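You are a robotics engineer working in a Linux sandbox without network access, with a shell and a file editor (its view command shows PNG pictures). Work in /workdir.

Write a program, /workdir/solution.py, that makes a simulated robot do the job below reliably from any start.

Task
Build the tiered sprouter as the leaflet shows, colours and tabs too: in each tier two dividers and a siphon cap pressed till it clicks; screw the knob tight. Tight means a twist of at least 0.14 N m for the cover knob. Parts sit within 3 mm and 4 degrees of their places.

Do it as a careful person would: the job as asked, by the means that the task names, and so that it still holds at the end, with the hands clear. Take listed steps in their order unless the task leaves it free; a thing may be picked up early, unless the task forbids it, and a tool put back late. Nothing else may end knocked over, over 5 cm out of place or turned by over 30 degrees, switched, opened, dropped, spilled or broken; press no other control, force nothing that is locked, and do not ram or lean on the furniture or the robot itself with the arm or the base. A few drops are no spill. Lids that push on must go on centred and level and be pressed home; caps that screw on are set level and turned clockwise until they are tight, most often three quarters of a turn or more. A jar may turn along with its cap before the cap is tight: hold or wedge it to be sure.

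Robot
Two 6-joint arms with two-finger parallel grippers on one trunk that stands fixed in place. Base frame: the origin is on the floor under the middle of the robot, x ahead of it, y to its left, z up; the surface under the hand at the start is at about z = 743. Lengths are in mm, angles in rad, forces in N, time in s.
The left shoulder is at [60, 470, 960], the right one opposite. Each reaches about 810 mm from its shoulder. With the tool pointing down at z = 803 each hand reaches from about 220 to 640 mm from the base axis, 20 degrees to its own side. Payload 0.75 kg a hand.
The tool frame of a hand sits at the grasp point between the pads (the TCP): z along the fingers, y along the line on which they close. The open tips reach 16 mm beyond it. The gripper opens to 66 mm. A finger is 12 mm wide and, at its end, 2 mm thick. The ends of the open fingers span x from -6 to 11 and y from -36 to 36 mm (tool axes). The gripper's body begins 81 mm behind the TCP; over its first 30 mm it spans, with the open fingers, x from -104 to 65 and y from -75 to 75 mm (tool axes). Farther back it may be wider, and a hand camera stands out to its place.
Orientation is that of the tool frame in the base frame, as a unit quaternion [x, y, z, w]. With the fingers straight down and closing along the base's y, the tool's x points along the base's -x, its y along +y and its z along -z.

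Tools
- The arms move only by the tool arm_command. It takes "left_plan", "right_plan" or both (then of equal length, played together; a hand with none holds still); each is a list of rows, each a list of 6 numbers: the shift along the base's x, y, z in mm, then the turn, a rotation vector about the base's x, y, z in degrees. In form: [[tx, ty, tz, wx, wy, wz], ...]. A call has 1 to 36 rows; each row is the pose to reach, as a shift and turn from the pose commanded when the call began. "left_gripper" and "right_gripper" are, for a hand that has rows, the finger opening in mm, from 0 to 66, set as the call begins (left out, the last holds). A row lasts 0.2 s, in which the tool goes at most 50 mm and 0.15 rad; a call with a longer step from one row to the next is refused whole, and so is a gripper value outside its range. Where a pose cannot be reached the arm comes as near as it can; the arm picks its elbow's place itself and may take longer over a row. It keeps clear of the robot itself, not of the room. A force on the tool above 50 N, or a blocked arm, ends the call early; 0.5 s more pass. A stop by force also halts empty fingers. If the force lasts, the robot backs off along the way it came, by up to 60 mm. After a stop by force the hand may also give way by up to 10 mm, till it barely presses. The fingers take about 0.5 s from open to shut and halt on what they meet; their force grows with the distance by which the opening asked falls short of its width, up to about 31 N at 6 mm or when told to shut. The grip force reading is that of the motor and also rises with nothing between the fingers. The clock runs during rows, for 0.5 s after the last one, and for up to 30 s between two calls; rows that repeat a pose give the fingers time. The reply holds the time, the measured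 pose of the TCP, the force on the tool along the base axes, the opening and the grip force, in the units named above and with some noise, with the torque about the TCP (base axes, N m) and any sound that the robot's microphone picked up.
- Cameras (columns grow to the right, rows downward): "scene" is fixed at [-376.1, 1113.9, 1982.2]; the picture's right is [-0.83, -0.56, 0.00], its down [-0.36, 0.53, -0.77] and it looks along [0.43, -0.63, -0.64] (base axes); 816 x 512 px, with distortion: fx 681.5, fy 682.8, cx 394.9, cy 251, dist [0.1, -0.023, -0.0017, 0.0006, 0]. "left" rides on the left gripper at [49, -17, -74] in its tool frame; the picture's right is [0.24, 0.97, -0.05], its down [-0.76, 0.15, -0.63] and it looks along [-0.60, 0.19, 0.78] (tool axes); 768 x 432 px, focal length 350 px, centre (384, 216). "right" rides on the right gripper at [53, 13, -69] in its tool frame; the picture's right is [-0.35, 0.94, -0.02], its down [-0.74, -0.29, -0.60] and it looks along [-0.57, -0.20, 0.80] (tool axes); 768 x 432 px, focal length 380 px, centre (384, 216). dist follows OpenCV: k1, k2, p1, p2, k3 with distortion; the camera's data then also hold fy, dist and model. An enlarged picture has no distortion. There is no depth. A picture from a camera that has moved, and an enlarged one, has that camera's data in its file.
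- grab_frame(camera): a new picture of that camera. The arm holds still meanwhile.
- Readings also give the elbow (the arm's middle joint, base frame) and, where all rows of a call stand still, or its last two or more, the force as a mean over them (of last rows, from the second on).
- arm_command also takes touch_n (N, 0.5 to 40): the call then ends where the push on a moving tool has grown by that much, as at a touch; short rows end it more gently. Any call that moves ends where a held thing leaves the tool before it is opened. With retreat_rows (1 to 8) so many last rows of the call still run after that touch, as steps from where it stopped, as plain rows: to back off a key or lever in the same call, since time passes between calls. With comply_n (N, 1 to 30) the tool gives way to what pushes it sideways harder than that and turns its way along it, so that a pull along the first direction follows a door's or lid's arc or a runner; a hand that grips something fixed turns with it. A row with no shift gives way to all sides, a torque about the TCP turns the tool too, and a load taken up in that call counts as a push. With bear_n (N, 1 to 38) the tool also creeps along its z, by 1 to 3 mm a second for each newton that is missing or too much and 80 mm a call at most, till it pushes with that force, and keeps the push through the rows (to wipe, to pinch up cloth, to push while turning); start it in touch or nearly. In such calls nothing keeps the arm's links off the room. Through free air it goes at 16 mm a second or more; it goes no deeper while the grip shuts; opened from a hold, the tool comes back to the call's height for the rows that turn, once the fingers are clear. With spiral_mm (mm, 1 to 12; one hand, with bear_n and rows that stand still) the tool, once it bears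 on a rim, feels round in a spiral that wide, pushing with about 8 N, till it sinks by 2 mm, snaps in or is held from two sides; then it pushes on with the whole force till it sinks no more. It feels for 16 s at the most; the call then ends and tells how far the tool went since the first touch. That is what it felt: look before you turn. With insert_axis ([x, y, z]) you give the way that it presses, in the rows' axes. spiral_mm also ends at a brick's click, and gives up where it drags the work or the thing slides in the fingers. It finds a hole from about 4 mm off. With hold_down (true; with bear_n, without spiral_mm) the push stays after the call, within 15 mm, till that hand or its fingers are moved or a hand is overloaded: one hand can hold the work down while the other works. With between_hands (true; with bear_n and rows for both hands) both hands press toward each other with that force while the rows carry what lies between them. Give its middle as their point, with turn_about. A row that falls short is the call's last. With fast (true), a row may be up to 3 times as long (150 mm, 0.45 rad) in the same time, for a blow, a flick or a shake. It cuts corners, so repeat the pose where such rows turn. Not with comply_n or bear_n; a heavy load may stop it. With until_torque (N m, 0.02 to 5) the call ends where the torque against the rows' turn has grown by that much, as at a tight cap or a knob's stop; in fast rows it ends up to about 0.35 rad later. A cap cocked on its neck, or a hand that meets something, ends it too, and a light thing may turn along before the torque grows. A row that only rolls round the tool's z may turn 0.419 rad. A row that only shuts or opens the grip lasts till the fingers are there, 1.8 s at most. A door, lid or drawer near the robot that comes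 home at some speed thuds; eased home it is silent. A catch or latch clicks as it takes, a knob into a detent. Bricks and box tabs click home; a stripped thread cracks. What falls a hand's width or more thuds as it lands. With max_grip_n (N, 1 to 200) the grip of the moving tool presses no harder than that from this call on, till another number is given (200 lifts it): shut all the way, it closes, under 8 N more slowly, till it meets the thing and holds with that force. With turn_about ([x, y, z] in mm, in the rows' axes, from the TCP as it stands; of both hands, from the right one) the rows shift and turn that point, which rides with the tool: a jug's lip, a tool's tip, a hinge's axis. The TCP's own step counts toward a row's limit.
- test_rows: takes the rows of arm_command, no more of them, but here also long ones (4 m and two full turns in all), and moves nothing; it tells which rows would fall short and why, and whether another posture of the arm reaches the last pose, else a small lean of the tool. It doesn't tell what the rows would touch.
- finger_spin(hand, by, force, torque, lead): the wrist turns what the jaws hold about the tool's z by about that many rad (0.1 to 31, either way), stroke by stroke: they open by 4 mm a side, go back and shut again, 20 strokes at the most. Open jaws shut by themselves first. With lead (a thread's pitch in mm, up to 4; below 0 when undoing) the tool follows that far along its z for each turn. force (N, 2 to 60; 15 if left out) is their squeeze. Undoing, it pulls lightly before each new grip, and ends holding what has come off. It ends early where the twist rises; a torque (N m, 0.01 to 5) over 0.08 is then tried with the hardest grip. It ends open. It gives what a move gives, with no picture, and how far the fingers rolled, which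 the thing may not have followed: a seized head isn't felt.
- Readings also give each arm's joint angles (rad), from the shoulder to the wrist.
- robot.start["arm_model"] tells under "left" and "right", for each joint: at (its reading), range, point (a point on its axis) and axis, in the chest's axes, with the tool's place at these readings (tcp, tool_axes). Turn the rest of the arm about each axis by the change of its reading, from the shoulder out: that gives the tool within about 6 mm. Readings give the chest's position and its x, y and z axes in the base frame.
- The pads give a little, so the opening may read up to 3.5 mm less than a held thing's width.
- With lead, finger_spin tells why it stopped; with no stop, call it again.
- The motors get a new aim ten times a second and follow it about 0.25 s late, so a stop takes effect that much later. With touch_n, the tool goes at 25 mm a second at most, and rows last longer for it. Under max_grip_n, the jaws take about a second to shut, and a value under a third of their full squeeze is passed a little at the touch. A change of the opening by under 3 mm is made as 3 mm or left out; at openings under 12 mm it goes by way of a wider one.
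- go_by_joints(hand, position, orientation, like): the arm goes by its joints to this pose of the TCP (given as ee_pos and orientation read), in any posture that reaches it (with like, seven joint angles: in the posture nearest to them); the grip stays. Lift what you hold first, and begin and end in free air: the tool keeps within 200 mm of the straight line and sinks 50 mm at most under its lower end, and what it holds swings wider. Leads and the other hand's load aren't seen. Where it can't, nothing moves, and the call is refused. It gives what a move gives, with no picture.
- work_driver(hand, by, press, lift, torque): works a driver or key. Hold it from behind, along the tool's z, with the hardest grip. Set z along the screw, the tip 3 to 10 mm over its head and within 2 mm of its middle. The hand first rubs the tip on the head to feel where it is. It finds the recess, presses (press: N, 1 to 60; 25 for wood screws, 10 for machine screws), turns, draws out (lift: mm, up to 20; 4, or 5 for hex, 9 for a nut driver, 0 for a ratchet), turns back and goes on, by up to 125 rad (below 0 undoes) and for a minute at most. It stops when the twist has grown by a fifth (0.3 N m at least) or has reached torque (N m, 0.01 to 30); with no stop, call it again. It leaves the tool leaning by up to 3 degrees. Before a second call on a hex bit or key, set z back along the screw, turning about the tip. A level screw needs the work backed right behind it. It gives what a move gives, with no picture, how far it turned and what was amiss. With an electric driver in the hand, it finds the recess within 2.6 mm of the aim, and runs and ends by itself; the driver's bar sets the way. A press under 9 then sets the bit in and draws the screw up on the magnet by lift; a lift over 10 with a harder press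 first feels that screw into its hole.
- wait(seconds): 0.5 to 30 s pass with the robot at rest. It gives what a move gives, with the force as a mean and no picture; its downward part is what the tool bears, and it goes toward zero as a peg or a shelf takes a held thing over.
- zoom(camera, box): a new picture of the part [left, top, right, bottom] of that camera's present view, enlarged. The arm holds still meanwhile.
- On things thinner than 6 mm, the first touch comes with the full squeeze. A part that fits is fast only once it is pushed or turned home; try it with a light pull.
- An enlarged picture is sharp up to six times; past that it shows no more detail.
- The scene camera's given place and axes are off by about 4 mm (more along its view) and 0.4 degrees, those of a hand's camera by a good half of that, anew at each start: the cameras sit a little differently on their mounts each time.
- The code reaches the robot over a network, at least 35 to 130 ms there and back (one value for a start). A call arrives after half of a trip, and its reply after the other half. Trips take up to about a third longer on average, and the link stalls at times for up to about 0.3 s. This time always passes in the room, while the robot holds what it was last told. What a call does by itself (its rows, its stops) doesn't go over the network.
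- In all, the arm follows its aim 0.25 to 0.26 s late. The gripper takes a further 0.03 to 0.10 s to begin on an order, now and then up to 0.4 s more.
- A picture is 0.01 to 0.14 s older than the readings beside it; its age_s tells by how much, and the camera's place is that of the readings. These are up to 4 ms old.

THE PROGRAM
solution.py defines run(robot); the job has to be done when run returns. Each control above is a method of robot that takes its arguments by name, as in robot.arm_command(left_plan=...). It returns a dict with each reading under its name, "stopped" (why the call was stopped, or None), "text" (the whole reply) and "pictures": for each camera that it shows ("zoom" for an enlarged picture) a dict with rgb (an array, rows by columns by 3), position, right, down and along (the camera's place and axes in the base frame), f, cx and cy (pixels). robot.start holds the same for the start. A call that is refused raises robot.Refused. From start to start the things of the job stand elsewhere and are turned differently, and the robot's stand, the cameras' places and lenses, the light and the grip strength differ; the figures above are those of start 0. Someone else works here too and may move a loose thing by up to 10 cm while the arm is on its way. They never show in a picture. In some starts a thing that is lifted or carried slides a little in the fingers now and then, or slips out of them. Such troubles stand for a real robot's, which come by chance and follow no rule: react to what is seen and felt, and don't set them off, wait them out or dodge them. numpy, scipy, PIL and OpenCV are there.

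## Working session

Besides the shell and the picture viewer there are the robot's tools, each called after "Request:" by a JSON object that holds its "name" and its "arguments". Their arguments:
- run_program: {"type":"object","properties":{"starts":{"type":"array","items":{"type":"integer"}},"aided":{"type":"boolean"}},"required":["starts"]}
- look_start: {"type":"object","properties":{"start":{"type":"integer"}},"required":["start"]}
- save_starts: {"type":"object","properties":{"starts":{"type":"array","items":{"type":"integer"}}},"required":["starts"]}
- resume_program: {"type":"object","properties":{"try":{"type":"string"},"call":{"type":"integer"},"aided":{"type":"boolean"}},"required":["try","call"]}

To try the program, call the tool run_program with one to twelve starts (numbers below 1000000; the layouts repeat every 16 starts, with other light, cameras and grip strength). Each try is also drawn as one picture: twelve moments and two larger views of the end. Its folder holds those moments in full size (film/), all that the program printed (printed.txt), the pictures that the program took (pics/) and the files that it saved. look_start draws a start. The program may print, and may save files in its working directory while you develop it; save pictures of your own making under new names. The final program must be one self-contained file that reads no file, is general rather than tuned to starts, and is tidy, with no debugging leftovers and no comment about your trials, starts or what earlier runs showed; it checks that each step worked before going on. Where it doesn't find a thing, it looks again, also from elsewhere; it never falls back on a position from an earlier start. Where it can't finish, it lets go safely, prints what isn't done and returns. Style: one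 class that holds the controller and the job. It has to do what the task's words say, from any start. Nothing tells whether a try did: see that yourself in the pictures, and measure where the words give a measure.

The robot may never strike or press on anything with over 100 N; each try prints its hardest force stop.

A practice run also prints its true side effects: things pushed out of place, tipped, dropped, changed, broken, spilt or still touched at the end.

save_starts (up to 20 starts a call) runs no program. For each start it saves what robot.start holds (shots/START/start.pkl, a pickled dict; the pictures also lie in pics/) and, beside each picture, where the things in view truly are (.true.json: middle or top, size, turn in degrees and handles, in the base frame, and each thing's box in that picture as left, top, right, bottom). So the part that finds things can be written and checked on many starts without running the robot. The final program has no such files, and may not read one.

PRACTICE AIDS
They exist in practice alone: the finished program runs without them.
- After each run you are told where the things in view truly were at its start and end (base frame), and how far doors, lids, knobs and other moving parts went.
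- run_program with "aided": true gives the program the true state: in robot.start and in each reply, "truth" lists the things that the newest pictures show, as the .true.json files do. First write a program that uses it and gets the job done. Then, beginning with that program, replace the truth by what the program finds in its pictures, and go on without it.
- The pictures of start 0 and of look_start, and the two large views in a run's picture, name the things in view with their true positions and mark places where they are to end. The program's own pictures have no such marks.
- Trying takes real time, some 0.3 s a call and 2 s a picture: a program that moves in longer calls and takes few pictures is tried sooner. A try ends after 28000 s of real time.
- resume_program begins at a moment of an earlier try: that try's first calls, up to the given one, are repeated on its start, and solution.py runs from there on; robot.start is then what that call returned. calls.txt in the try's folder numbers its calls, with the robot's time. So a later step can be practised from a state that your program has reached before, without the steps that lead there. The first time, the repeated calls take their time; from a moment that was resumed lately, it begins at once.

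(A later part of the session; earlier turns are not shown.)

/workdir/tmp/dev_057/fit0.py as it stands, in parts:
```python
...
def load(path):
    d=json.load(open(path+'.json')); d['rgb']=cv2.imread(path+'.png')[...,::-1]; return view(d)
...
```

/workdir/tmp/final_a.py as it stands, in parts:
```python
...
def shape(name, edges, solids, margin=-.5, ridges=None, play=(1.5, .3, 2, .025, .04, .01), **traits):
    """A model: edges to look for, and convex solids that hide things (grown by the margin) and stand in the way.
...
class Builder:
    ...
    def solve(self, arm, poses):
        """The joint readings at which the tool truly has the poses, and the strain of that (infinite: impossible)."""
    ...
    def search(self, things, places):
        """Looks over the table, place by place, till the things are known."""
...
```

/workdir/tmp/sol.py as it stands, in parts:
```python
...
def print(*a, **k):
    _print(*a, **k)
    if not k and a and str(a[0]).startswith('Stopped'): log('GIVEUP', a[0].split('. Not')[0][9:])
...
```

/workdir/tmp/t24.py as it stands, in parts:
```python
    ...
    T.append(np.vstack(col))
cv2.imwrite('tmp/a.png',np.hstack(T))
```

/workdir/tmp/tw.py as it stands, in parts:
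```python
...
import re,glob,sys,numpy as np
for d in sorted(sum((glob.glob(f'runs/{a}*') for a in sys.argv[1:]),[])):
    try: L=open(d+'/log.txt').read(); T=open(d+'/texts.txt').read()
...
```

Request:
{"name": "run_program", "arguments": {"starts": [200,201,202,203,204,205,206,207,208,209,210,211]}}

```text
start 200: the program ran to its end; ended at 1350 s after 877 calls; force stops 0; side effects: none; picture: runs/064_start200/film.png
truly, at the start (base frame, mm): sprouter base middle [509.0, 31.0, 763.0], turned 21.0 degrees; green tier middle [526.0, 322.0, 770.0], turned 98.0 degrees; bed divider middle [373.0, -322.0, 762.0], turned 94.0 degrees; bed divider middle [376.0, -358.0, 762.0], turned 109.0 degrees; yellow tier middle [516.0, -154.0, 771.0], turned 97.0 degrees; bed divider middle [366.0, -392.0, 762.0], turned 99.0 degrees; bed divider middle [495.0, -319.0, 762.0], turned -74.0 degrees; orange tier middle [362.0, -185.0, 771.0], turned 92.0 degrees; bed divider middle [510.0, -356.0, 762.0], turned 116.0 degrees; bed divider middle [513.0, -380.0, 762.0], turned 121.0 degrees; sprouter cover middle [393.0, 288.0, 765.0], turned 99.0 degrees; siphon cap middle [606.0, 294.0, 758.0], turned -28.0 degrees; siphon cap middle [616.0, 489.0, 750.0], turned -48.0 degrees; siphon cap middle [313.0, 307.0, 758.0], turned 77.0 degrees; cover knob middle [314.0, 396.0, 759.0], turned 161.0 degrees; divider board middle [442.0, -249.0, 751.0], turned -86.0 degrees
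truly, at the end (base frame, mm): sprouter base middle [373.0, 52.0, 763.0], turned -31.0 degrees; green tier middle [381.0, 48.0, 800.0], turned -31.0 degrees; yellow tier middle [365.0, 58.0, 835.0], turned 149.0 degrees; orange tier middle [380.0, 48.0, 870.0], turned -32.0 degrees; sprouter cover middle [372.0, 54.0, 901.0], turned 148.0 degrees; cover knob middle [372.0, 54.0, 916.0], turned 75.0 degrees; siphon board middle [446.0, 348.0, 745.0], turned -83.0 degrees; divider board middle [442.0, -249.0, 751.0], turned -86.0 degrees
The sprouter is built and its knob is tight.

start 201: the program ran to its end; ended at 1319 s after 872 calls; force stops 0; side effects: none; picture: runs/064_start201/film.png
truly, at the start (base frame, mm): sprouter base middle [386.0, 9.0, 762.0], turned 64.0 degrees; green tier middle [491.0, 258.0, 769.0], turned 108.0 degrees; bed divider middle [411.0, -346.0, 761.0], turned 98.0 degrees; bed divider middle [430.0, -373.0, 761.0], turned 108.0 degrees; yellow tier middle [402.0, -201.0, 769.0], turned 101.0 degrees; bed divider middle [405.0, -419.0, 761.0], turned -58.0 degrees; bed divider middle [549.0, -302.0, 761.0], turned 88.0 degrees; orange tier middle [342.0, 240.0, 769.0], turned -81.0 degrees; bed divider middle [562.0, -347.0, 761.0], turned 92.0 degrees; bed divider middle [555.0, -387.0, 761.0], turned -92.0 degrees; sprouter cover middle [533.0, -167.0, 765.0], turned 97.0 degrees; siphon cap middle [587.0, 399.0, 749.0], turned -65.0 degrees; siphon cap middle [500.0, 407.0, 756.0], turned -51.0 degrees; siphon cap middle [290.0, 344.0, 756.0], turned -80.0 degrees; cover knob middle [310.0, 389.0, 758.0], turned -14.0 degrees; divider board middle [476.0, -269.0, 750.0], turned -82.0 degrees
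truly, at the end (base frame, mm): sprouter base middle [352.0, 21.0, 762.0], turned -31.0 degrees; green tier middle [360.0, 17.0, 798.0], turned -32.0 degrees; yellow tier middle [345.0, 27.0, 833.0], turned 148.0 degrees; orange tier middle [360.0, 16.0, 869.0], turned -33.0 degrees; sprouter cover middle [352.0, 22.0, 899.0], turned 146.0 degrees; cover knob middle [352.0, 22.0, 915.0], turned 165.0 degrees; siphon board middle [423.0, 289.0, 744.0], turned -85.0 degrees; divider board middle [476.0, -269.0, 750.0], turned -82.0 degrees
The sprouter is built and its knob is tight.

start 202: the program ran to its end; ended at 1316 s after 886 calls; force stops 0; side effects: none; picture: runs/064_start202/film.png
truly, at the start (base frame, mm): sprouter base middle [360.0, -60.0, 763.0], turned -111.0 degrees; green tier middle [413.0, 170.0, 769.0], turned -99.0 degrees; bed divider middle [303.0, -415.0, 762.0], turned 84.0 degrees; bed divider middle [299.0, -451.0, 762.0], turned 84.0 degrees; yellow tier middle [549.0, 137.0, 769.0], turned -104.0 degrees; bed divider middle [299.0, -492.0, 762.0], turned 66.0 degrees; bed divider middle [472.0, -419.0, 762.0], turned 86.0 degrees; orange tier middle [454.0, -289.0, 770.0], turned -102.0 degrees; bed divider middle [467.0, -459.0, 762.0], turned 88.0 degrees; bed divider middle [433.0, -483.0, 762.0], turned 81.0 degrees; sprouter cover middle [316.0, -280.0, 765.0], turned 84.0 degrees; siphon cap middle [668.0, 230.0, 749.0], turned -24.0 degrees; siphon cap middle [590.0, 326.0, 757.0], turned -75.0 degrees; siphon cap middle [412.0, 349.0, 757.0], turned -152.0 degrees; cover knob middle [384.0, 337.0, 759.0], turned -55.0 degrees; divider board middle [384.0, -355.0, 751.0], turned -96.0 degrees
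truly, at the end (base frame, mm): sprouter base middle [346.0, -20.0, 763.0], turned -105.0 degrees; green tier middle [345.0, -30.0, 799.0], turned -106.0 degrees; yellow tier middle [350.0, -12.0, 834.0], turned 74.0 degrees; bed divider middle [340.0, -46.0, 869.0], turned 74.0 degrees; orange tier middle [345.0, -31.0, 869.0], turned -107.0 degrees; bed divider middle [354.0, 2.0, 869.0], turned 73.0 degrees; sprouter cover middle [347.0, -22.0, 900.0], turned 73.0 degrees; siphon cap middle [333.0, -72.0, 869.0], turned -136.0 degrees; cover knob middle [347.0, -22.0, 915.0], turned 91.0 degrees; divider board middle [384.0, -355.0, 751.0], turned -96.0 degrees; siphon board middle [490.0, 208.0, 745.0], turned -100.0 degrees
The sprouter is built and its knob is tight.

start 203: the program ran to its end; ended at 1319 s after 840 calls; force stops 0; side effects: none; picture: runs/064_start203/film.png
truly, at the start (base frame, mm): sprouter base middle [401.0, 53.0, 765.0], turned 72.0 degrees; green tier middle [484.0, 267.0, 773.0], turned -90.0 degrees; bed divider middle [334.0, -354.0, 764.0], turned 78.0 degrees; bed divider middle [357.0, -405.0, 764.0], turned -110.0 degrees; yellow tier middle [501.0, -263.0, 772.0], turned -81.0 degrees; bed divider middle [357.0, -438.0, 764.0], turned 89.0 degrees; bed divider middle [497.0, -372.0, 764.0], turned 103.0 degrees; orange tier middle [373.0, -263.0, 772.0], turned -83.0 degrees; bed divider middle [475.0, -417.0, 764.0], turned 108.0 degrees; bed divider middle [516.0, -433.0, 764.0], turned 96.0 degrees; sprouter cover middle [345.0, 266.0, 768.0], turned 89.0 degrees; siphon cap middle [609.0, 308.0, 753.0], turned -32.0 degrees; siphon cap middle [485.0, 447.0, 761.0], turned -102.0 degrees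; siphon cap middle [353.0, 424.0, 761.0], turned -85.0 degrees; cover knob middle [292.0, 391.0, 763.0], turned 69.0 degrees; divider board middle [428.0, -309.0, 754.0], turned -91.0 degrees
truly, at the end (base frame, mm): sprouter base middle [345.0, 35.0, 765.0], turned 141.0 degrees; green tier middle [338.0, 40.0, 799.0], turned 141.0 degrees; yellow tier middle [352.0, 29.0, 832.0], turned -40.0 degrees; orange tier middle [338.0, 40.0, 865.0], turned 140.0 degrees; sprouter cover middle [345.0, 34.0, 893.0], turned 139.0 degrees; cover knob middle [345.0, 34.0, 908.0], turned 66.0 degrees; siphon board middle [411.0, 328.0, 749.0], turned -89.0 degrees; divider board middle [428.0, -309.0, 754.0], turned -91.0 degrees
The sprouter is built and its knob is tight.

start 204: the program ran to its end; ended at 1188 s after 840 calls; force stops 0; side effects: none; picture: runs/064_start204/film.png
truly, at the start (base frame, mm): sprouter base middle [478.0, 6.0, 753.0], turned 100.0 degrees; green tier middle [414.0, -240.0, 760.0], turned 100.0 degrees; bed divider middle [428.0, -355.0, 752.0], turned 91.0 degrees; bed divider middle [438.0, -376.0, 752.0], turned 94.0 degrees; yellow tier middle [553.0, 231.0, 760.0], turned -99.0 degrees; bed divider middle [419.0, -423.0, 752.0], turned 111.0 degrees; bed divider middle [560.0, -330.0, 752.0], turned 53.0 degrees; orange tier middle [577.0, -219.0, 760.0], turned -87.0 degrees; bed divider middle [568.0, -387.0, 752.0], turned 91.0 degrees; bed divider middle [576.0, -421.0, 752.0], turned 105.0 degrees; sprouter cover middle [401.0, 249.0, 756.0], turned 83.0 degrees; siphon cap middle [612.0, 341.0, 749.0], turned -109.0 degrees; siphon cap middle [549.0, 397.0, 749.0], turned 47.0 degrees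; siphon cap middle [442.0, 343.0, 749.0], turned 142.0 degrees; cover knob middle [371.0, 358.0, 750.0], turned -126.0 degrees; divider board middle [497.0, -291.0, 742.0], turned -89.0 degrees
truly, at the end (base frame, mm): sprouter base middle [400.0, 59.0, 753.0], turned 128.0 degrees; green tier middle [394.0, 66.0, 787.0], turned 127.0 degrees; yellow tier middle [404.0, 52.0, 820.0], turned -53.0 degrees; orange tier middle [394.0, 66.0, 853.0], turned 126.0 degrees; sprouter cover middle [399.0, 59.0, 881.0], turned -54.0 degrees; cover knob middle [399.0, 59.0, 896.0], turned 67.0 degrees; siphon board middle [486.0, 283.0, 737.0], turned -96.0 degrees; divider board middle [497.0, -292.0, 742.0], turned -89.0 degrees
The sprouter is built and its knob is tight.

start 205: the program ran to its end; ended at 1265 s after 859 calls; force stops 0; side effects: none; picture: runs/064_start205/film.png
truly, at the start (base frame, mm): sprouter base middle [445.0, -65.0, 759.0], turned -22.0 degrees; green tier middle [486.0, -264.0, 766.0], turned -79.0 degrees; bed divider middle [350.0, -395.0, 758.0], turned 86.0 degrees; bed divider middle [348.0, -425.0, 758.0], turned 93.0 degrees; yellow tier middle [520.0, 150.0, 767.0], turned 83.0 degrees; bed divider middle [313.0, -455.0, 758.0], turned 92.0 degrees; bed divider middle [464.0, -397.0, 758.0], turned 96.0 degrees; orange tier middle [353.0, -283.0, 766.0], turned 89.0 degrees; bed divider middle [489.0, -427.0, 758.0], turned 81.0 degrees; bed divider middle [451.0, -484.0, 758.0], turned 99.0 degrees; sprouter cover middle [364.0, 189.0, 762.0], turned 74.0 degrees; siphon cap middle [588.0, 313.0, 755.0], turned -179.0 degrees; siphon cap middle [553.0, 365.0, 755.0], turned 80.0 degrees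; siphon cap middle [348.0, 381.0, 755.0], turned 63.0 degrees; cover knob middle [401.0, 392.0, 757.0], turned 21.0 degrees; siphon board middle [462.0, 224.0, 743.0], turned -98.0 degrees
truly, at the end (base frame, mm): sprouter base middle [337.0, -7.0, 759.0], turned -23.0 degrees; green tier middle [346.0, -10.0, 792.0], turned -24.0 degrees; yellow tier middle [330.0, -3.0, 825.0], turned 156.0 degrees; orange tier middle [346.0, -10.0, 857.0], turned -25.0 degrees; sprouter cover middle [338.0, -7.0, 885.0], turned -26.0 degrees; cover knob middle [338.0, -7.0, 900.0], turned 67.0 degrees; divider board middle [411.0, -345.0, 748.0], turned -94.0 degrees; siphon board middle [462.0, 224.0, 743.0], turned -98.0 degrees
The sprouter is built and its knob is tight.

start 206: the program ran to its end; ended at 1356 s after 884 calls; force stops 0; side effects: none; picture: runs/064_start206/film.png
truly, at the start (base frame, mm): sprouter base middle [373.0, 69.0, 757.0], turned -57.0 degrees; green tier middle [274.0, 279.0, 764.0], turned 100.0 degrees; bed divider middle [400.0, -259.0, 756.0], turned -78.0 degrees; bed divider middle [406.0, -328.0, 756.0], turned 93.0 degrees; yellow tier middle [533.0, -153.0, 764.0], turned -85.0 degrees; bed divider middle [416.0, -350.0, 756.0], turned 98.0 degrees; bed divider middle [567.0, -251.0, 756.0], turned 98.0 degrees; orange tier middle [394.0, -150.0, 764.0], turned 101.0 degrees; bed divider middle [561.0, -289.0, 756.0], turned 99.0 degrees; bed divider middle [559.0, -311.0, 756.0], turned 97.0 degrees; sprouter cover middle [428.0, 306.0, 759.0], turned -35.0 degrees; siphon cap middle [453.0, 484.0, 752.0], turned -36.0 degrees; siphon cap middle [329.0, 477.0, 752.0], turned 147.0 degrees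; siphon cap middle [235.0, 412.0, 752.0], turned -97.0 degrees; cover knob middle [235.0, 475.0, 753.0], turned 96.0 degrees; divider board middle [468.0, -211.0, 746.0], turned -82.0 degrees
truly, at the end (base frame, mm): sprouter base middle [328.0, 46.0, 757.0], turned -34.0 degrees; green tier middle [336.0, 42.0, 791.0], turned -35.0 degrees; yellow tier middle [322.0, 52.0, 824.0], turned 145.0 degrees; orange tier middle [336.0, 42.0, 857.0], turned -36.0 degrees; sprouter cover middle [329.0, 47.0, 886.0], turned -37.0 degrees; cover knob middle [329.0, 47.0, 900.0], turned 138.0 degrees; siphon board middle [341.0, 349.0, 740.0], turned -80.0 degrees; divider board middle [468.0, -211.0, 746.0], turned -82.0 degrees
The sprouter is built and its knob is tight.

start 207: the program ran to its end; ended at 1404 s after 915 calls; force stops 0; side effects: none; picture: runs/064_start207/film.png
truly, at the start (base frame, mm): sprouter base middle [430.0, -25.0, 766.0], turned -44.0 degrees; green tier middle [340.0, 199.0, 774.0], turned -80.0 degrees; bed divider middle [388.0, -421.0, 765.0], turned 101.0 degrees; bed divider middle [389.0, -445.0, 765.0], turned -84.0 degrees; yellow tier middle [481.0, 247.0, 774.0], turned 114.0 degrees; bed divider middle [402.0, -478.0, 765.0], turned 107.0 degrees; bed divider middle [533.0, -394.0, 765.0], turned 96.0 degrees; orange tier middle [527.0, -264.0, 773.0], turned -92.0 degrees; bed divider middle [536.0, -430.0, 765.0], turned -68.0 degrees; bed divider middle [540.0, -466.0, 765.0], turned 96.0 degrees; sprouter cover middle [371.0, -274.0, 769.0], turned -172.0 degrees; siphon cap middle [565.0, 361.0, 753.0], turned -102.0 degrees; siphon cap middle [482.0, 416.0, 761.0], turned 174.0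 degrees; siphon cap middle [383.0, 354.0, 761.0], turned 83.0 degrees; cover knob middle [257.0, 341.0, 763.0], turned -51.0 degrees; divider board middle [452.0, -335.0, 754.0], turned -84.0 degrees
truly, at the end (base frame, mm): sprouter base middle [328.0, 3.0, 766.0], turned 2.0 degrees; green tier middle [337.0, 3.0, 802.0], turned 2.0 degrees; yellow tier middle [319.0, 2.0, 837.0], turned -178.0 degrees; orange tier middle [338.0, 3.0, 872.0], turned 1.0 degrees; sprouter cover middle [328.0, 3.0, 903.0], turned -179.0 degrees; cover knob middle [328.0, 3.0, 918.0], turned -122.0 degrees; divider board middle [452.0, -335.0, 754.0], turned -84.0 degrees; siphon board middle [405.0, 257.0, 749.0], turned -75.0 degrees
The sprouter is built and its knob is tight.

start 208: the program ran to its end; ended at 1255 s after 858 calls; force stops 0; side effects: none; picture: runs/064_start208/film.png
truly, at the start (base frame, mm): sprouter base middle [462.0, 69.0, 765.0], turned 125.0 degrees; green tier middle [489.0, 279.0, 772.0], turned 101.0 degrees; bed divider middle [414.0, -337.0, 764.0], turned 106.0 degrees; bed divider middle [419.0, -367.0, 764.0], turned 98.0 degrees; yellow tier middle [376.0, -219.0, 772.0], turned 115.0 degrees; bed divider middle [417.0, -414.0, 764.0], turned 99.0 degrees; bed divider middle [555.0, -330.0, 764.0], turned 99.0 degrees; orange tier middle [534.0, -190.0, 772.0], turned -73.0 degrees; bed divider middle [554.0, -377.0, 764.0], turned 105.0 degrees; bed divider middle [570.0, -401.0, 764.0], turned 101.0 degrees; sprouter cover middle [358.0, 253.0, 767.0], turned -78.0 degrees; siphon cap middle [482.0, 399.0, 760.0], turned -14.0 degrees; siphon cap middle [481.0, 463.0, 760.0], turned 129.0 degrees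; siphon cap middle [340.0, 431.0, 760.0], turned -74.0 degrees; cover knob middle [285.0, 352.0, 761.0], turned -162.0 degrees; divider board middle [468.0, -269.0, 753.0], turned -81.0 degrees
truly, at the end (base frame, mm): sprouter base middle [345.0, 36.0, 765.0], turned 150.0 degrees; green tier middle [336.0, 39.0, 800.0], turned 150.0 degrees; yellow tier middle [351.0, 29.0, 834.0], turned -30.0 degrees; orange tier middle [336.0, 38.0, 868.0], turned 150.0 degrees; sprouter cover middle [343.0, 34.0, 897.0], turned -31.0 degrees; cover knob middle [343.0, 34.0, 912.0], turned -166.0 degrees; siphon board middle [414.0, 315.0, 748.0], turned -79.0 degrees; divider board middle [468.0, -269.0, 753.0], turned -81.0 degrees
The sprouter is built and its knob is tight.

start 209: the program ran to its end; ended at 1336 s after 836 calls; force stops 0; side effects: none; picture: runs/064_start209/film.png
truly, at the start (base frame, mm): sprouter base middle [415.0, -53.0, 753.0], turned 83.0 degrees; green tier middle [520.0, -262.0, 761.0], turned -85.0 degrees; bed divider middle [350.0, -413.0, 752.0], turned 71.0 degrees; bed divider middle [343.0, -463.0, 752.0], turned -95.0 degrees; yellow tier middle [370.0, -260.0, 761.0], turned 99.0 degrees; bed divider middle [350.0, -488.0, 752.0], turned 90.0 degrees; bed divider middle [493.0, -406.0, 752.0], turned 81.0 degrees; orange tier middle [365.0, 166.0, 760.0], turned 81.0 degrees; bed divider middle [526.0, -433.0, 752.0], turned 87.0 degrees; bed divider middle [523.0, -475.0, 752.0], turned 93.0 degrees; sprouter cover middle [507.0, 146.0, 755.0], turned -89.0 degrees; siphon cap middle [591.0, 253.0, 747.0], turned -144.0 degrees; siphon cap middle [563.0, 370.0, 739.0], turned -150.0 degrees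; siphon cap middle [304.0, 371.0, 739.0], turned 166.0 degrees; cover knob middle [420.0, 372.0, 749.0], turned -33.0 degrees; divider board middle [428.0, -344.0, 741.0], turned -90.0 degrees
truly, at the end (base frame, mm): sprouter base middle [332.0, -24.0, 753.0], turned 166.0 degrees; green tier middle [323.0, -23.0, 791.0], turned 166.0 degrees; yellow tier middle [342.0, -27.0, 827.0], turned -14.0 degrees; orange tier middle [324.0, -22.0, 864.0], turned 165.0 degrees; sprouter cover middle [333.0, -25.0, 896.0], turned 164.0 degrees; cover knob middle [333.0, -25.0, 912.0], turned 45.0 degrees; divider board middle [428.0, -344.0, 741.0], turned -90.0 degrees; siphon board middle [450.0, 212.0, 735.0], turned -99.0 degrees
The sprouter is built and its knob is tight.

start 210: the program ran to its end; ended at 1399 s after 890 calls; force stops 0; side effects: none; picture: runs/064_start210/film.png
truly, at the start (base frame, mm): sprouter base middle [470.0, -48.0, 771.0], turned -127.0 degrees; green tier middle [545.0, 202.0, 778.0], turned 89.0 degrees; bed divider middle [338.0, -382.0, 770.0], turned 85.0 degrees; bed divider middle [329.0, -436.0, 770.0], turned 83.0 degrees; yellow tier middle [389.0, 207.0, 778.0], turned 88.0 degrees; bed divider middle [333.0, -472.0, 770.0], turned -117.0 degrees; bed divider middle [466.0, -419.0, 770.0], turned 93.0 degrees; orange tier middle [491.0, -285.0, 779.0], turned 73.0 degrees; bed divider middle [479.0, -454.0, 770.0], turned 83.0 degrees; bed divider middle [464.0, -505.0, 770.0], turned 85.0 degrees; sprouter cover middle [336.0, -271.0, 774.0], turned 85.0 degrees; siphon cap middle [604.0, 308.0, 765.0], turned -30.0 degrees; siphon cap middle [591.0, 350.0, 765.0], turned -24.0 degrees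; siphon cap middle [465.0, 400.0, 757.0], turned 115.0 degrees; cover knob middle [335.0, 407.0, 759.0], turned -142.0 degrees; divider board middle [417.0, -341.0, 759.0], turned -97.0 degrees
truly, at the end (base frame, mm): sprouter base middle [348.0, -24.0, 771.0], turned 179.0 degrees; green tier middle [337.0, -24.0, 808.0], turned 178.0 degrees; yellow tier middle [356.0, -24.0, 844.0], turned -2.0 degrees; orange tier middle [337.0, -23.0, 880.0], turned 178.0 degrees; sprouter cover middle [346.0, -23.0, 911.0], turned 177.0 degrees; cover knob middle [346.0, -23.0, 927.0], turned -147.0 degrees; divider board middle [417.0, -341.0, 759.0], turned -97.0 degrees; siphon board middle [474.0, 223.0, 753.0], turned -86.0 degrees
The sprouter is built and its knob is tight.

start 211: the program ran to its end; ended at 1584 s after 1012 calls; force stops 0; side effects: none; picture: runs/064_start211/film.png
truly, at the start (base frame, mm): sprouter base middle [433.0, 11.0, 758.0], turned 65.0 degrees; green tier middle [473.0, -195.0, 765.0], turned 91.0 degrees; bed divider middle [503.0, -381.0, 757.0], turned 82.0 degrees; bed divider middle [509.0, -413.0, 757.0], turned 79.0 degrees; yellow tier middle [446.0, 348.0, 765.0], turned 10.0 degrees; bed divider middle [488.0, -461.0, 757.0], turned 85.0 degrees; bed divider middle [642.0, -361.0, 757.0], turned 94.0 degrees; orange tier middle [607.0, -191.0, 765.0], turned 85.0 degrees; bed divider middle [664.0, -382.0, 757.0], turned 95.0 degrees; bed divider middle [640.0, -453.0, 757.0], turned 88.0 degrees; sprouter cover middle [474.0, 196.0, 760.0], turned -162.0 degrees; siphon cap middle [563.0, 383.0, 744.0], turned 105.0 degrees; siphon cap middle [415.0, 445.0, 744.0], turned 63.0 degrees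; siphon cap middle [318.0, 141.0, 752.0], turned 147.0 degrees; cover knob middle [248.0, 391.0, 750.0], turned 91.0 degrees; divider board middle [561.0, -298.0, 746.0], turned -86.0 degrees
truly, at the end (base frame, mm): sprouter base middle [362.0, 18.0, 758.0], turned -1.0 degrees; green tier middle [371.0, 18.0, 794.0], turned -1.0 degrees; yellow tier middle [352.0, 18.0, 830.0], turned 179.0 degrees; orange tier middle [371.0, 18.0, 866.0], turned -1.0 degrees; sprouter cover middle [361.0, 18.0, 897.0], turned 179.0 degrees; cover knob middle [361.0, 18.0, 912.0], turned 89.0 degrees; siphon board middle [395.0, 263.0, 740.0], turned 11.0 degrees; divider board middle [561.0, -298.0, 746.0], turned -86.0 degrees
The sprouter is built and its knob is tight.
```

```bash
cd /workdir; ls runs/064_start211 runs/064_start211/film; python3 -c "
from PIL import Image; print(Image.open('runs/064_start211/film.png').size, Image.open(__import__('glob').glob('runs/064_start211/film/11*')[0]).size)"; ls runs/064_start211/pics | tail -6; cmp solution.py tmp/final_a.py; df -h . | tail -1
```

```text
runs/064_start211:
calls.txt
film
film.png
pics
printed.txt
solution.py

runs/064_start211/film:
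00_0s.png
01_48s.png
02_118s.png
03_168s.png
04_244s.png
05_380s.png
06_528s.png
07_809s.png
08_949s.png
09_1109s.png
10_1365s.png
11_1584s.png
(1280, 1000) (640, 400)
951_left.json
951_left.png
985_zoom.json
985_zoom.png
986_left.json
986_left.png
/dev/vda        252G   23G   59G  28% /
```

View /workdir/runs/064_start211/film.png

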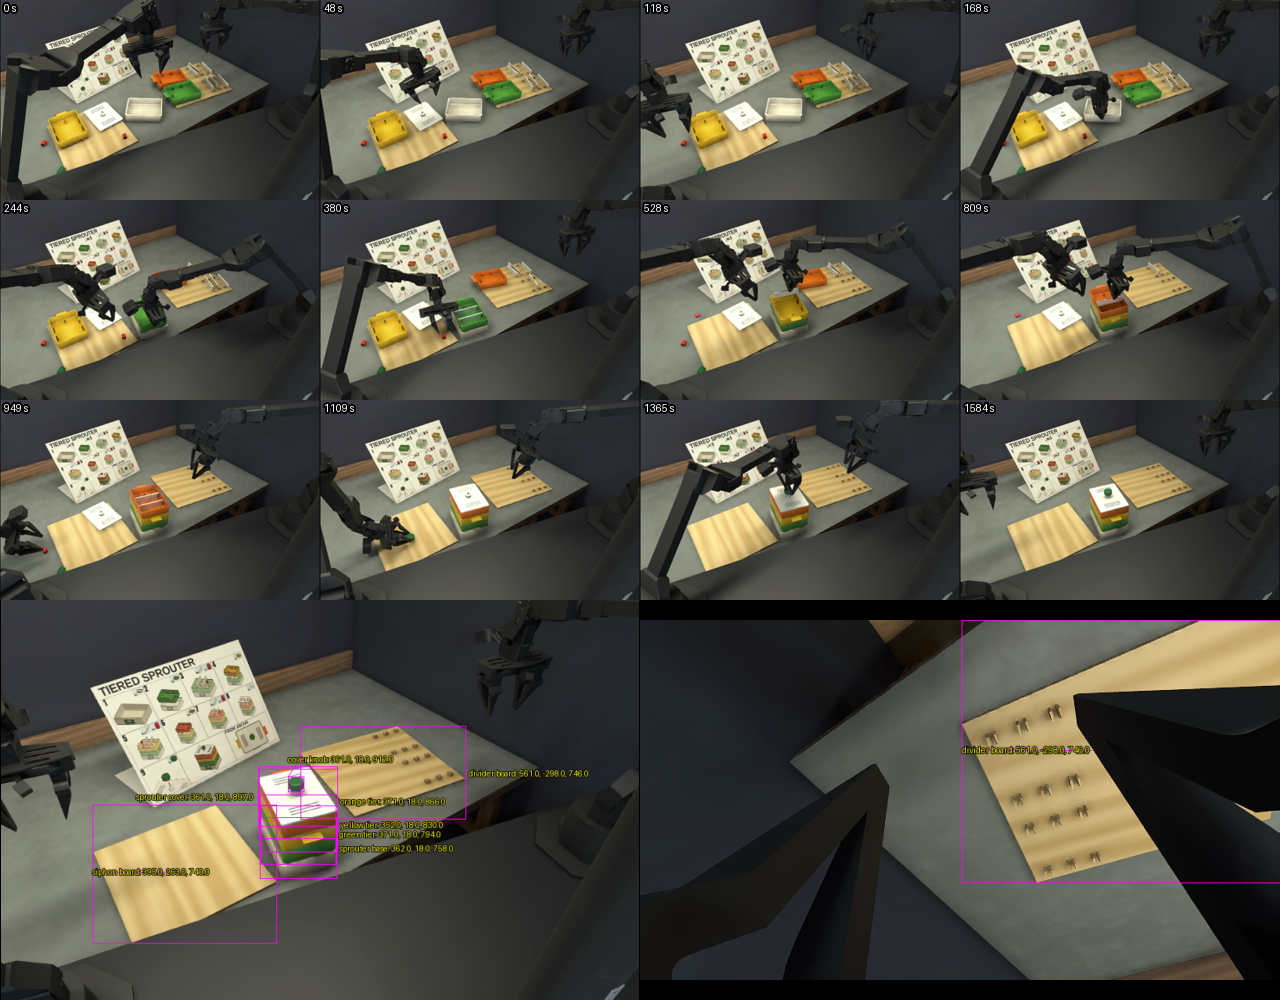

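```bash
cd /workdir; ls runs/064_start211/pics/*.png | wc -l; cat > tmp/inside.py <<'E'
# montage: the last open view of each tier, and the last view of the knob
import glob,sys,cv2,numpy as np,re
rows=[]
for d in sorted(sum((glob.glob(f'runs/{a}*') for a in sys.argv[1:]),[])):
    fs=sorted(glob.glob(d+'/pics/*_zoom.png'),key=lambda f:int(re.search(r'/(\d+)_zoom',f)[1]))
    S=[]
    for f in fs:
        im=cv2.resize(cv2.imread(f),(192,144),interpolation=cv2.INTER_AREA); h,s,v=cv2.split(cv2.cvtColor(im,cv2.COLOR_BGR2HSV)); ok=(s>110)&(v>30)
        red=ok&((h<3)|(h>172)); out=[]
        for m in (ok&(h>38)&(h<80),ok&(h>=19)&(h<=33),ok&(h>=6)&(h<=16)):
            m=cv2.morphologyEx(m.astype('u1'),cv2.MORPH_OPEN,np.ones((2,2)))
            m[:,:15]=0; m[:,-15:]=0
            if m.sum()<1500: out.append(0); continue
            hull=np.zeros_like(m); cv2.fillConvexPoly(hull,cv2.convexHull(np.argwhere(m)[:,::-1].astype('i4')),1)
            top=m[25:72,50:142].mean()
            out.append(top*(red[hull>0].sum()>12))
        S.append(out)
    S=np.array(S); tiles=[]
    for k in range(3):
        c=np.flatnonzero(S[:,k]>.5); i=c[-1] if len(c) else S[:,k].argmax()
        im=cv2.imread(fs[i]); s=min(300/im.shape[1],230/im.shape[0]); im=cv2.resize(im,None,fx=s,fy=s,interpolation=cv2.INTER_AREA)
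        t=np.zeros((230,300,3),'u1'); t[:im.shape[0],:im.shape[1]]=(255*(im/255)**.8)[:230,:300]
        cv2.putText(t,d.split('start')[1]+' #'+re.search(r'/(\d+)_zoom',fs[i])[1],(3,14),0,.5,(255,255,255),1); tiles.append(t)
    rows.append(np.hstack(tiles))
if len(rows)%2: rows.append(rows[0]*0)
cv2.imwrite('tmp/a.png',np.vstack([np.hstack(rows[i:i+2]) for i in range(0,len(rows),2)]))
E
python3 tmp/inside.py 064
```

```text
297
```

View /workdir/tmp/a.png

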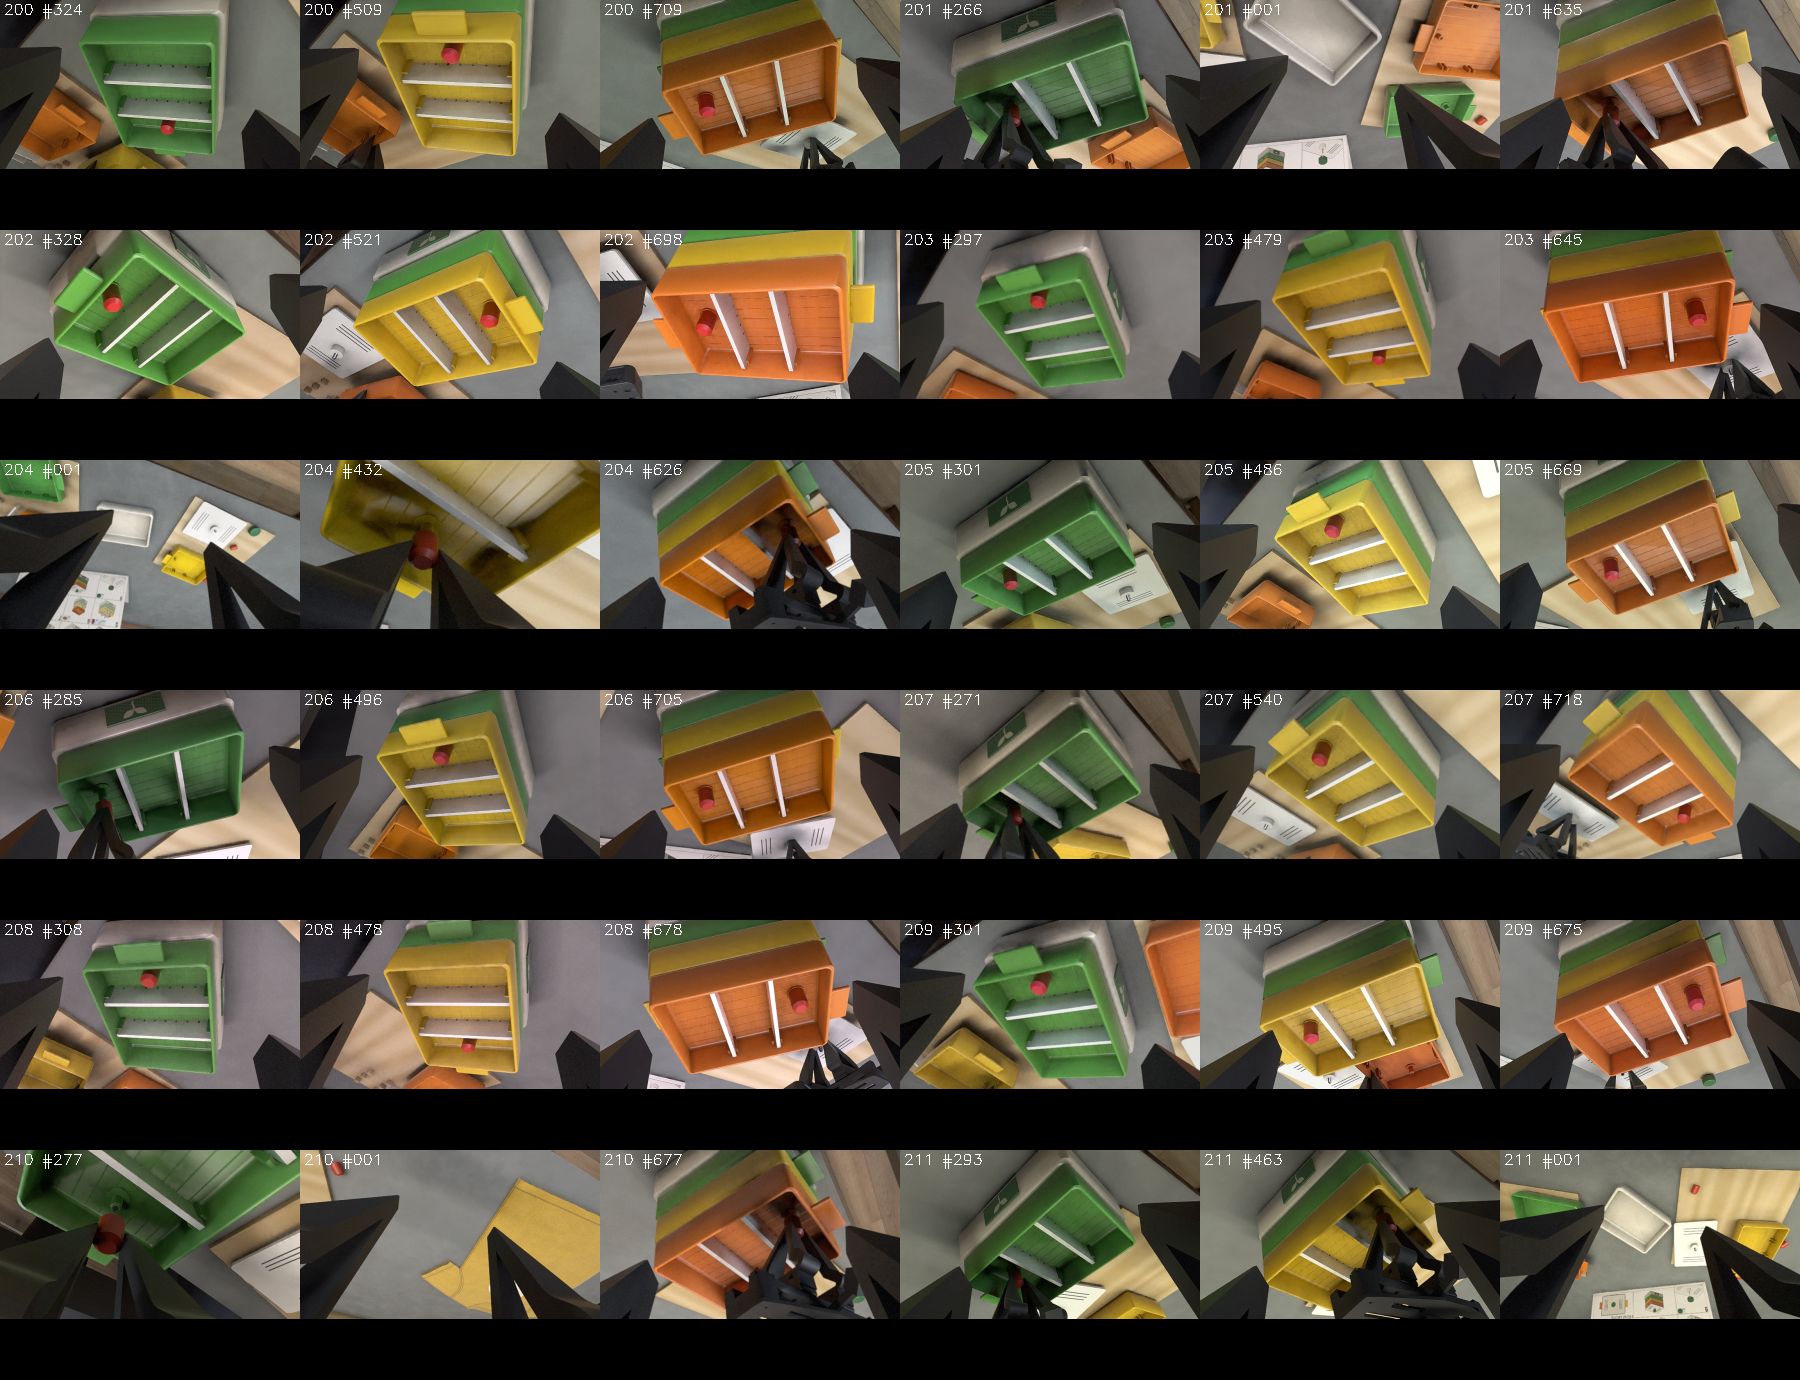

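```bash
cd /workdir; cat runs/064_start211/pics/985_zoom.json | head -c 600; echo; cat > tmp/inside.py <<'E'
# montage: each tier as the free hand saw it just before the next large part came over it
import glob,sys,cv2,json,numpy as np,re
rows=[]
for d in sorted(sum((glob.glob(f'runs/{a}*') for a in sys.argv[1:]),[])):
    F={int(re.search(r'/(\d+)_zoom',f)[1]):f for f in glob.glob(d+'/pics/*_zoom.png')}
    J={n:json.load(open(f[:-3]+'json')) for n,f in F.items()}
    ray=lambda n:(np.array(J[n]['position']),np.array(J[n]['along']))
    def pix(n,p):
        j=J[n]; q=np.array([j['right'],j['down'],j['along']])@(p-j['position']); return j['f']*q[:2]/q[2]+(j['cx'],j['cy']),q[2]
    pairs=[n for n in F if n+1 in F]; A=np.zeros((3,3)); b=np.zeros(3)
    for n in pairs:
        j=J[n]; v=np.array([(384-j['cx'])/j['f'],(216-j['cy'])/j['f'],1])@np.array([j['right'],j['down'],j['along']]); v/=np.linalg.norm(v); M=np.eye(3)-np.outer(v,v); A+=M; b+=M@j['position']
    P=np.linalg.solve(A,b); best={}
    for n in sorted(F):
        u,z=pix(n,P)
        if n+1 in F or n-1 in F or np.linalg.norm(u-(384,216))>130 or z<230: continue
        im=cv2.imread(F[n]); c=cv2.resize(im[200:330,270:500],(40,24),interpolation=cv2.INTER_AREA); h,s,v=cv2.split(cv2.cvtColor(c,cv2.COLOR_BGR2HSV))
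        if (s>90).mean()<.5: continue
        H=np.median(h[s>90]); best[0 if H>36 else 1 if H>16.5 else 2]=n
    tiles=[]
    for k in range(3):
        t=cv2.resize(cv2.imread(F[best.get(k,1)]),(300,169),interpolation=cv2.INTER_AREA); t=(255*(t/255)**.8).astype('u1')
        cv2.putText(t,d.split('start')[1]+f' #{best.get(k)}',(3,14),0,.5,(255,255,255),1); tiles.append(t)
    rows.append(np.hstack(tiles))
if len(rows)%2: rows.append(rows[0]*0)
cv2.imwrite('tmp/a.png',np.vstack([np.hstack(rows[i:i+2]) for i in range(0,len(rows),2)]))
E
python3 tmp/inside.py 064_start201 064_start204 064_start206 064_start207 064_start210 064_start211
```

```text
{"position": [217.9, -232.8, 1105.4], "right": [-0.6492, 0.7248, 0.2308], "down": [0.5585, 0.2481, 0.7916], "along": [0.5165, 0.6427, -0.5658], "f": 650.3, "cx": 353.9, "cy": 382.2, "age_s": 0.036}
```

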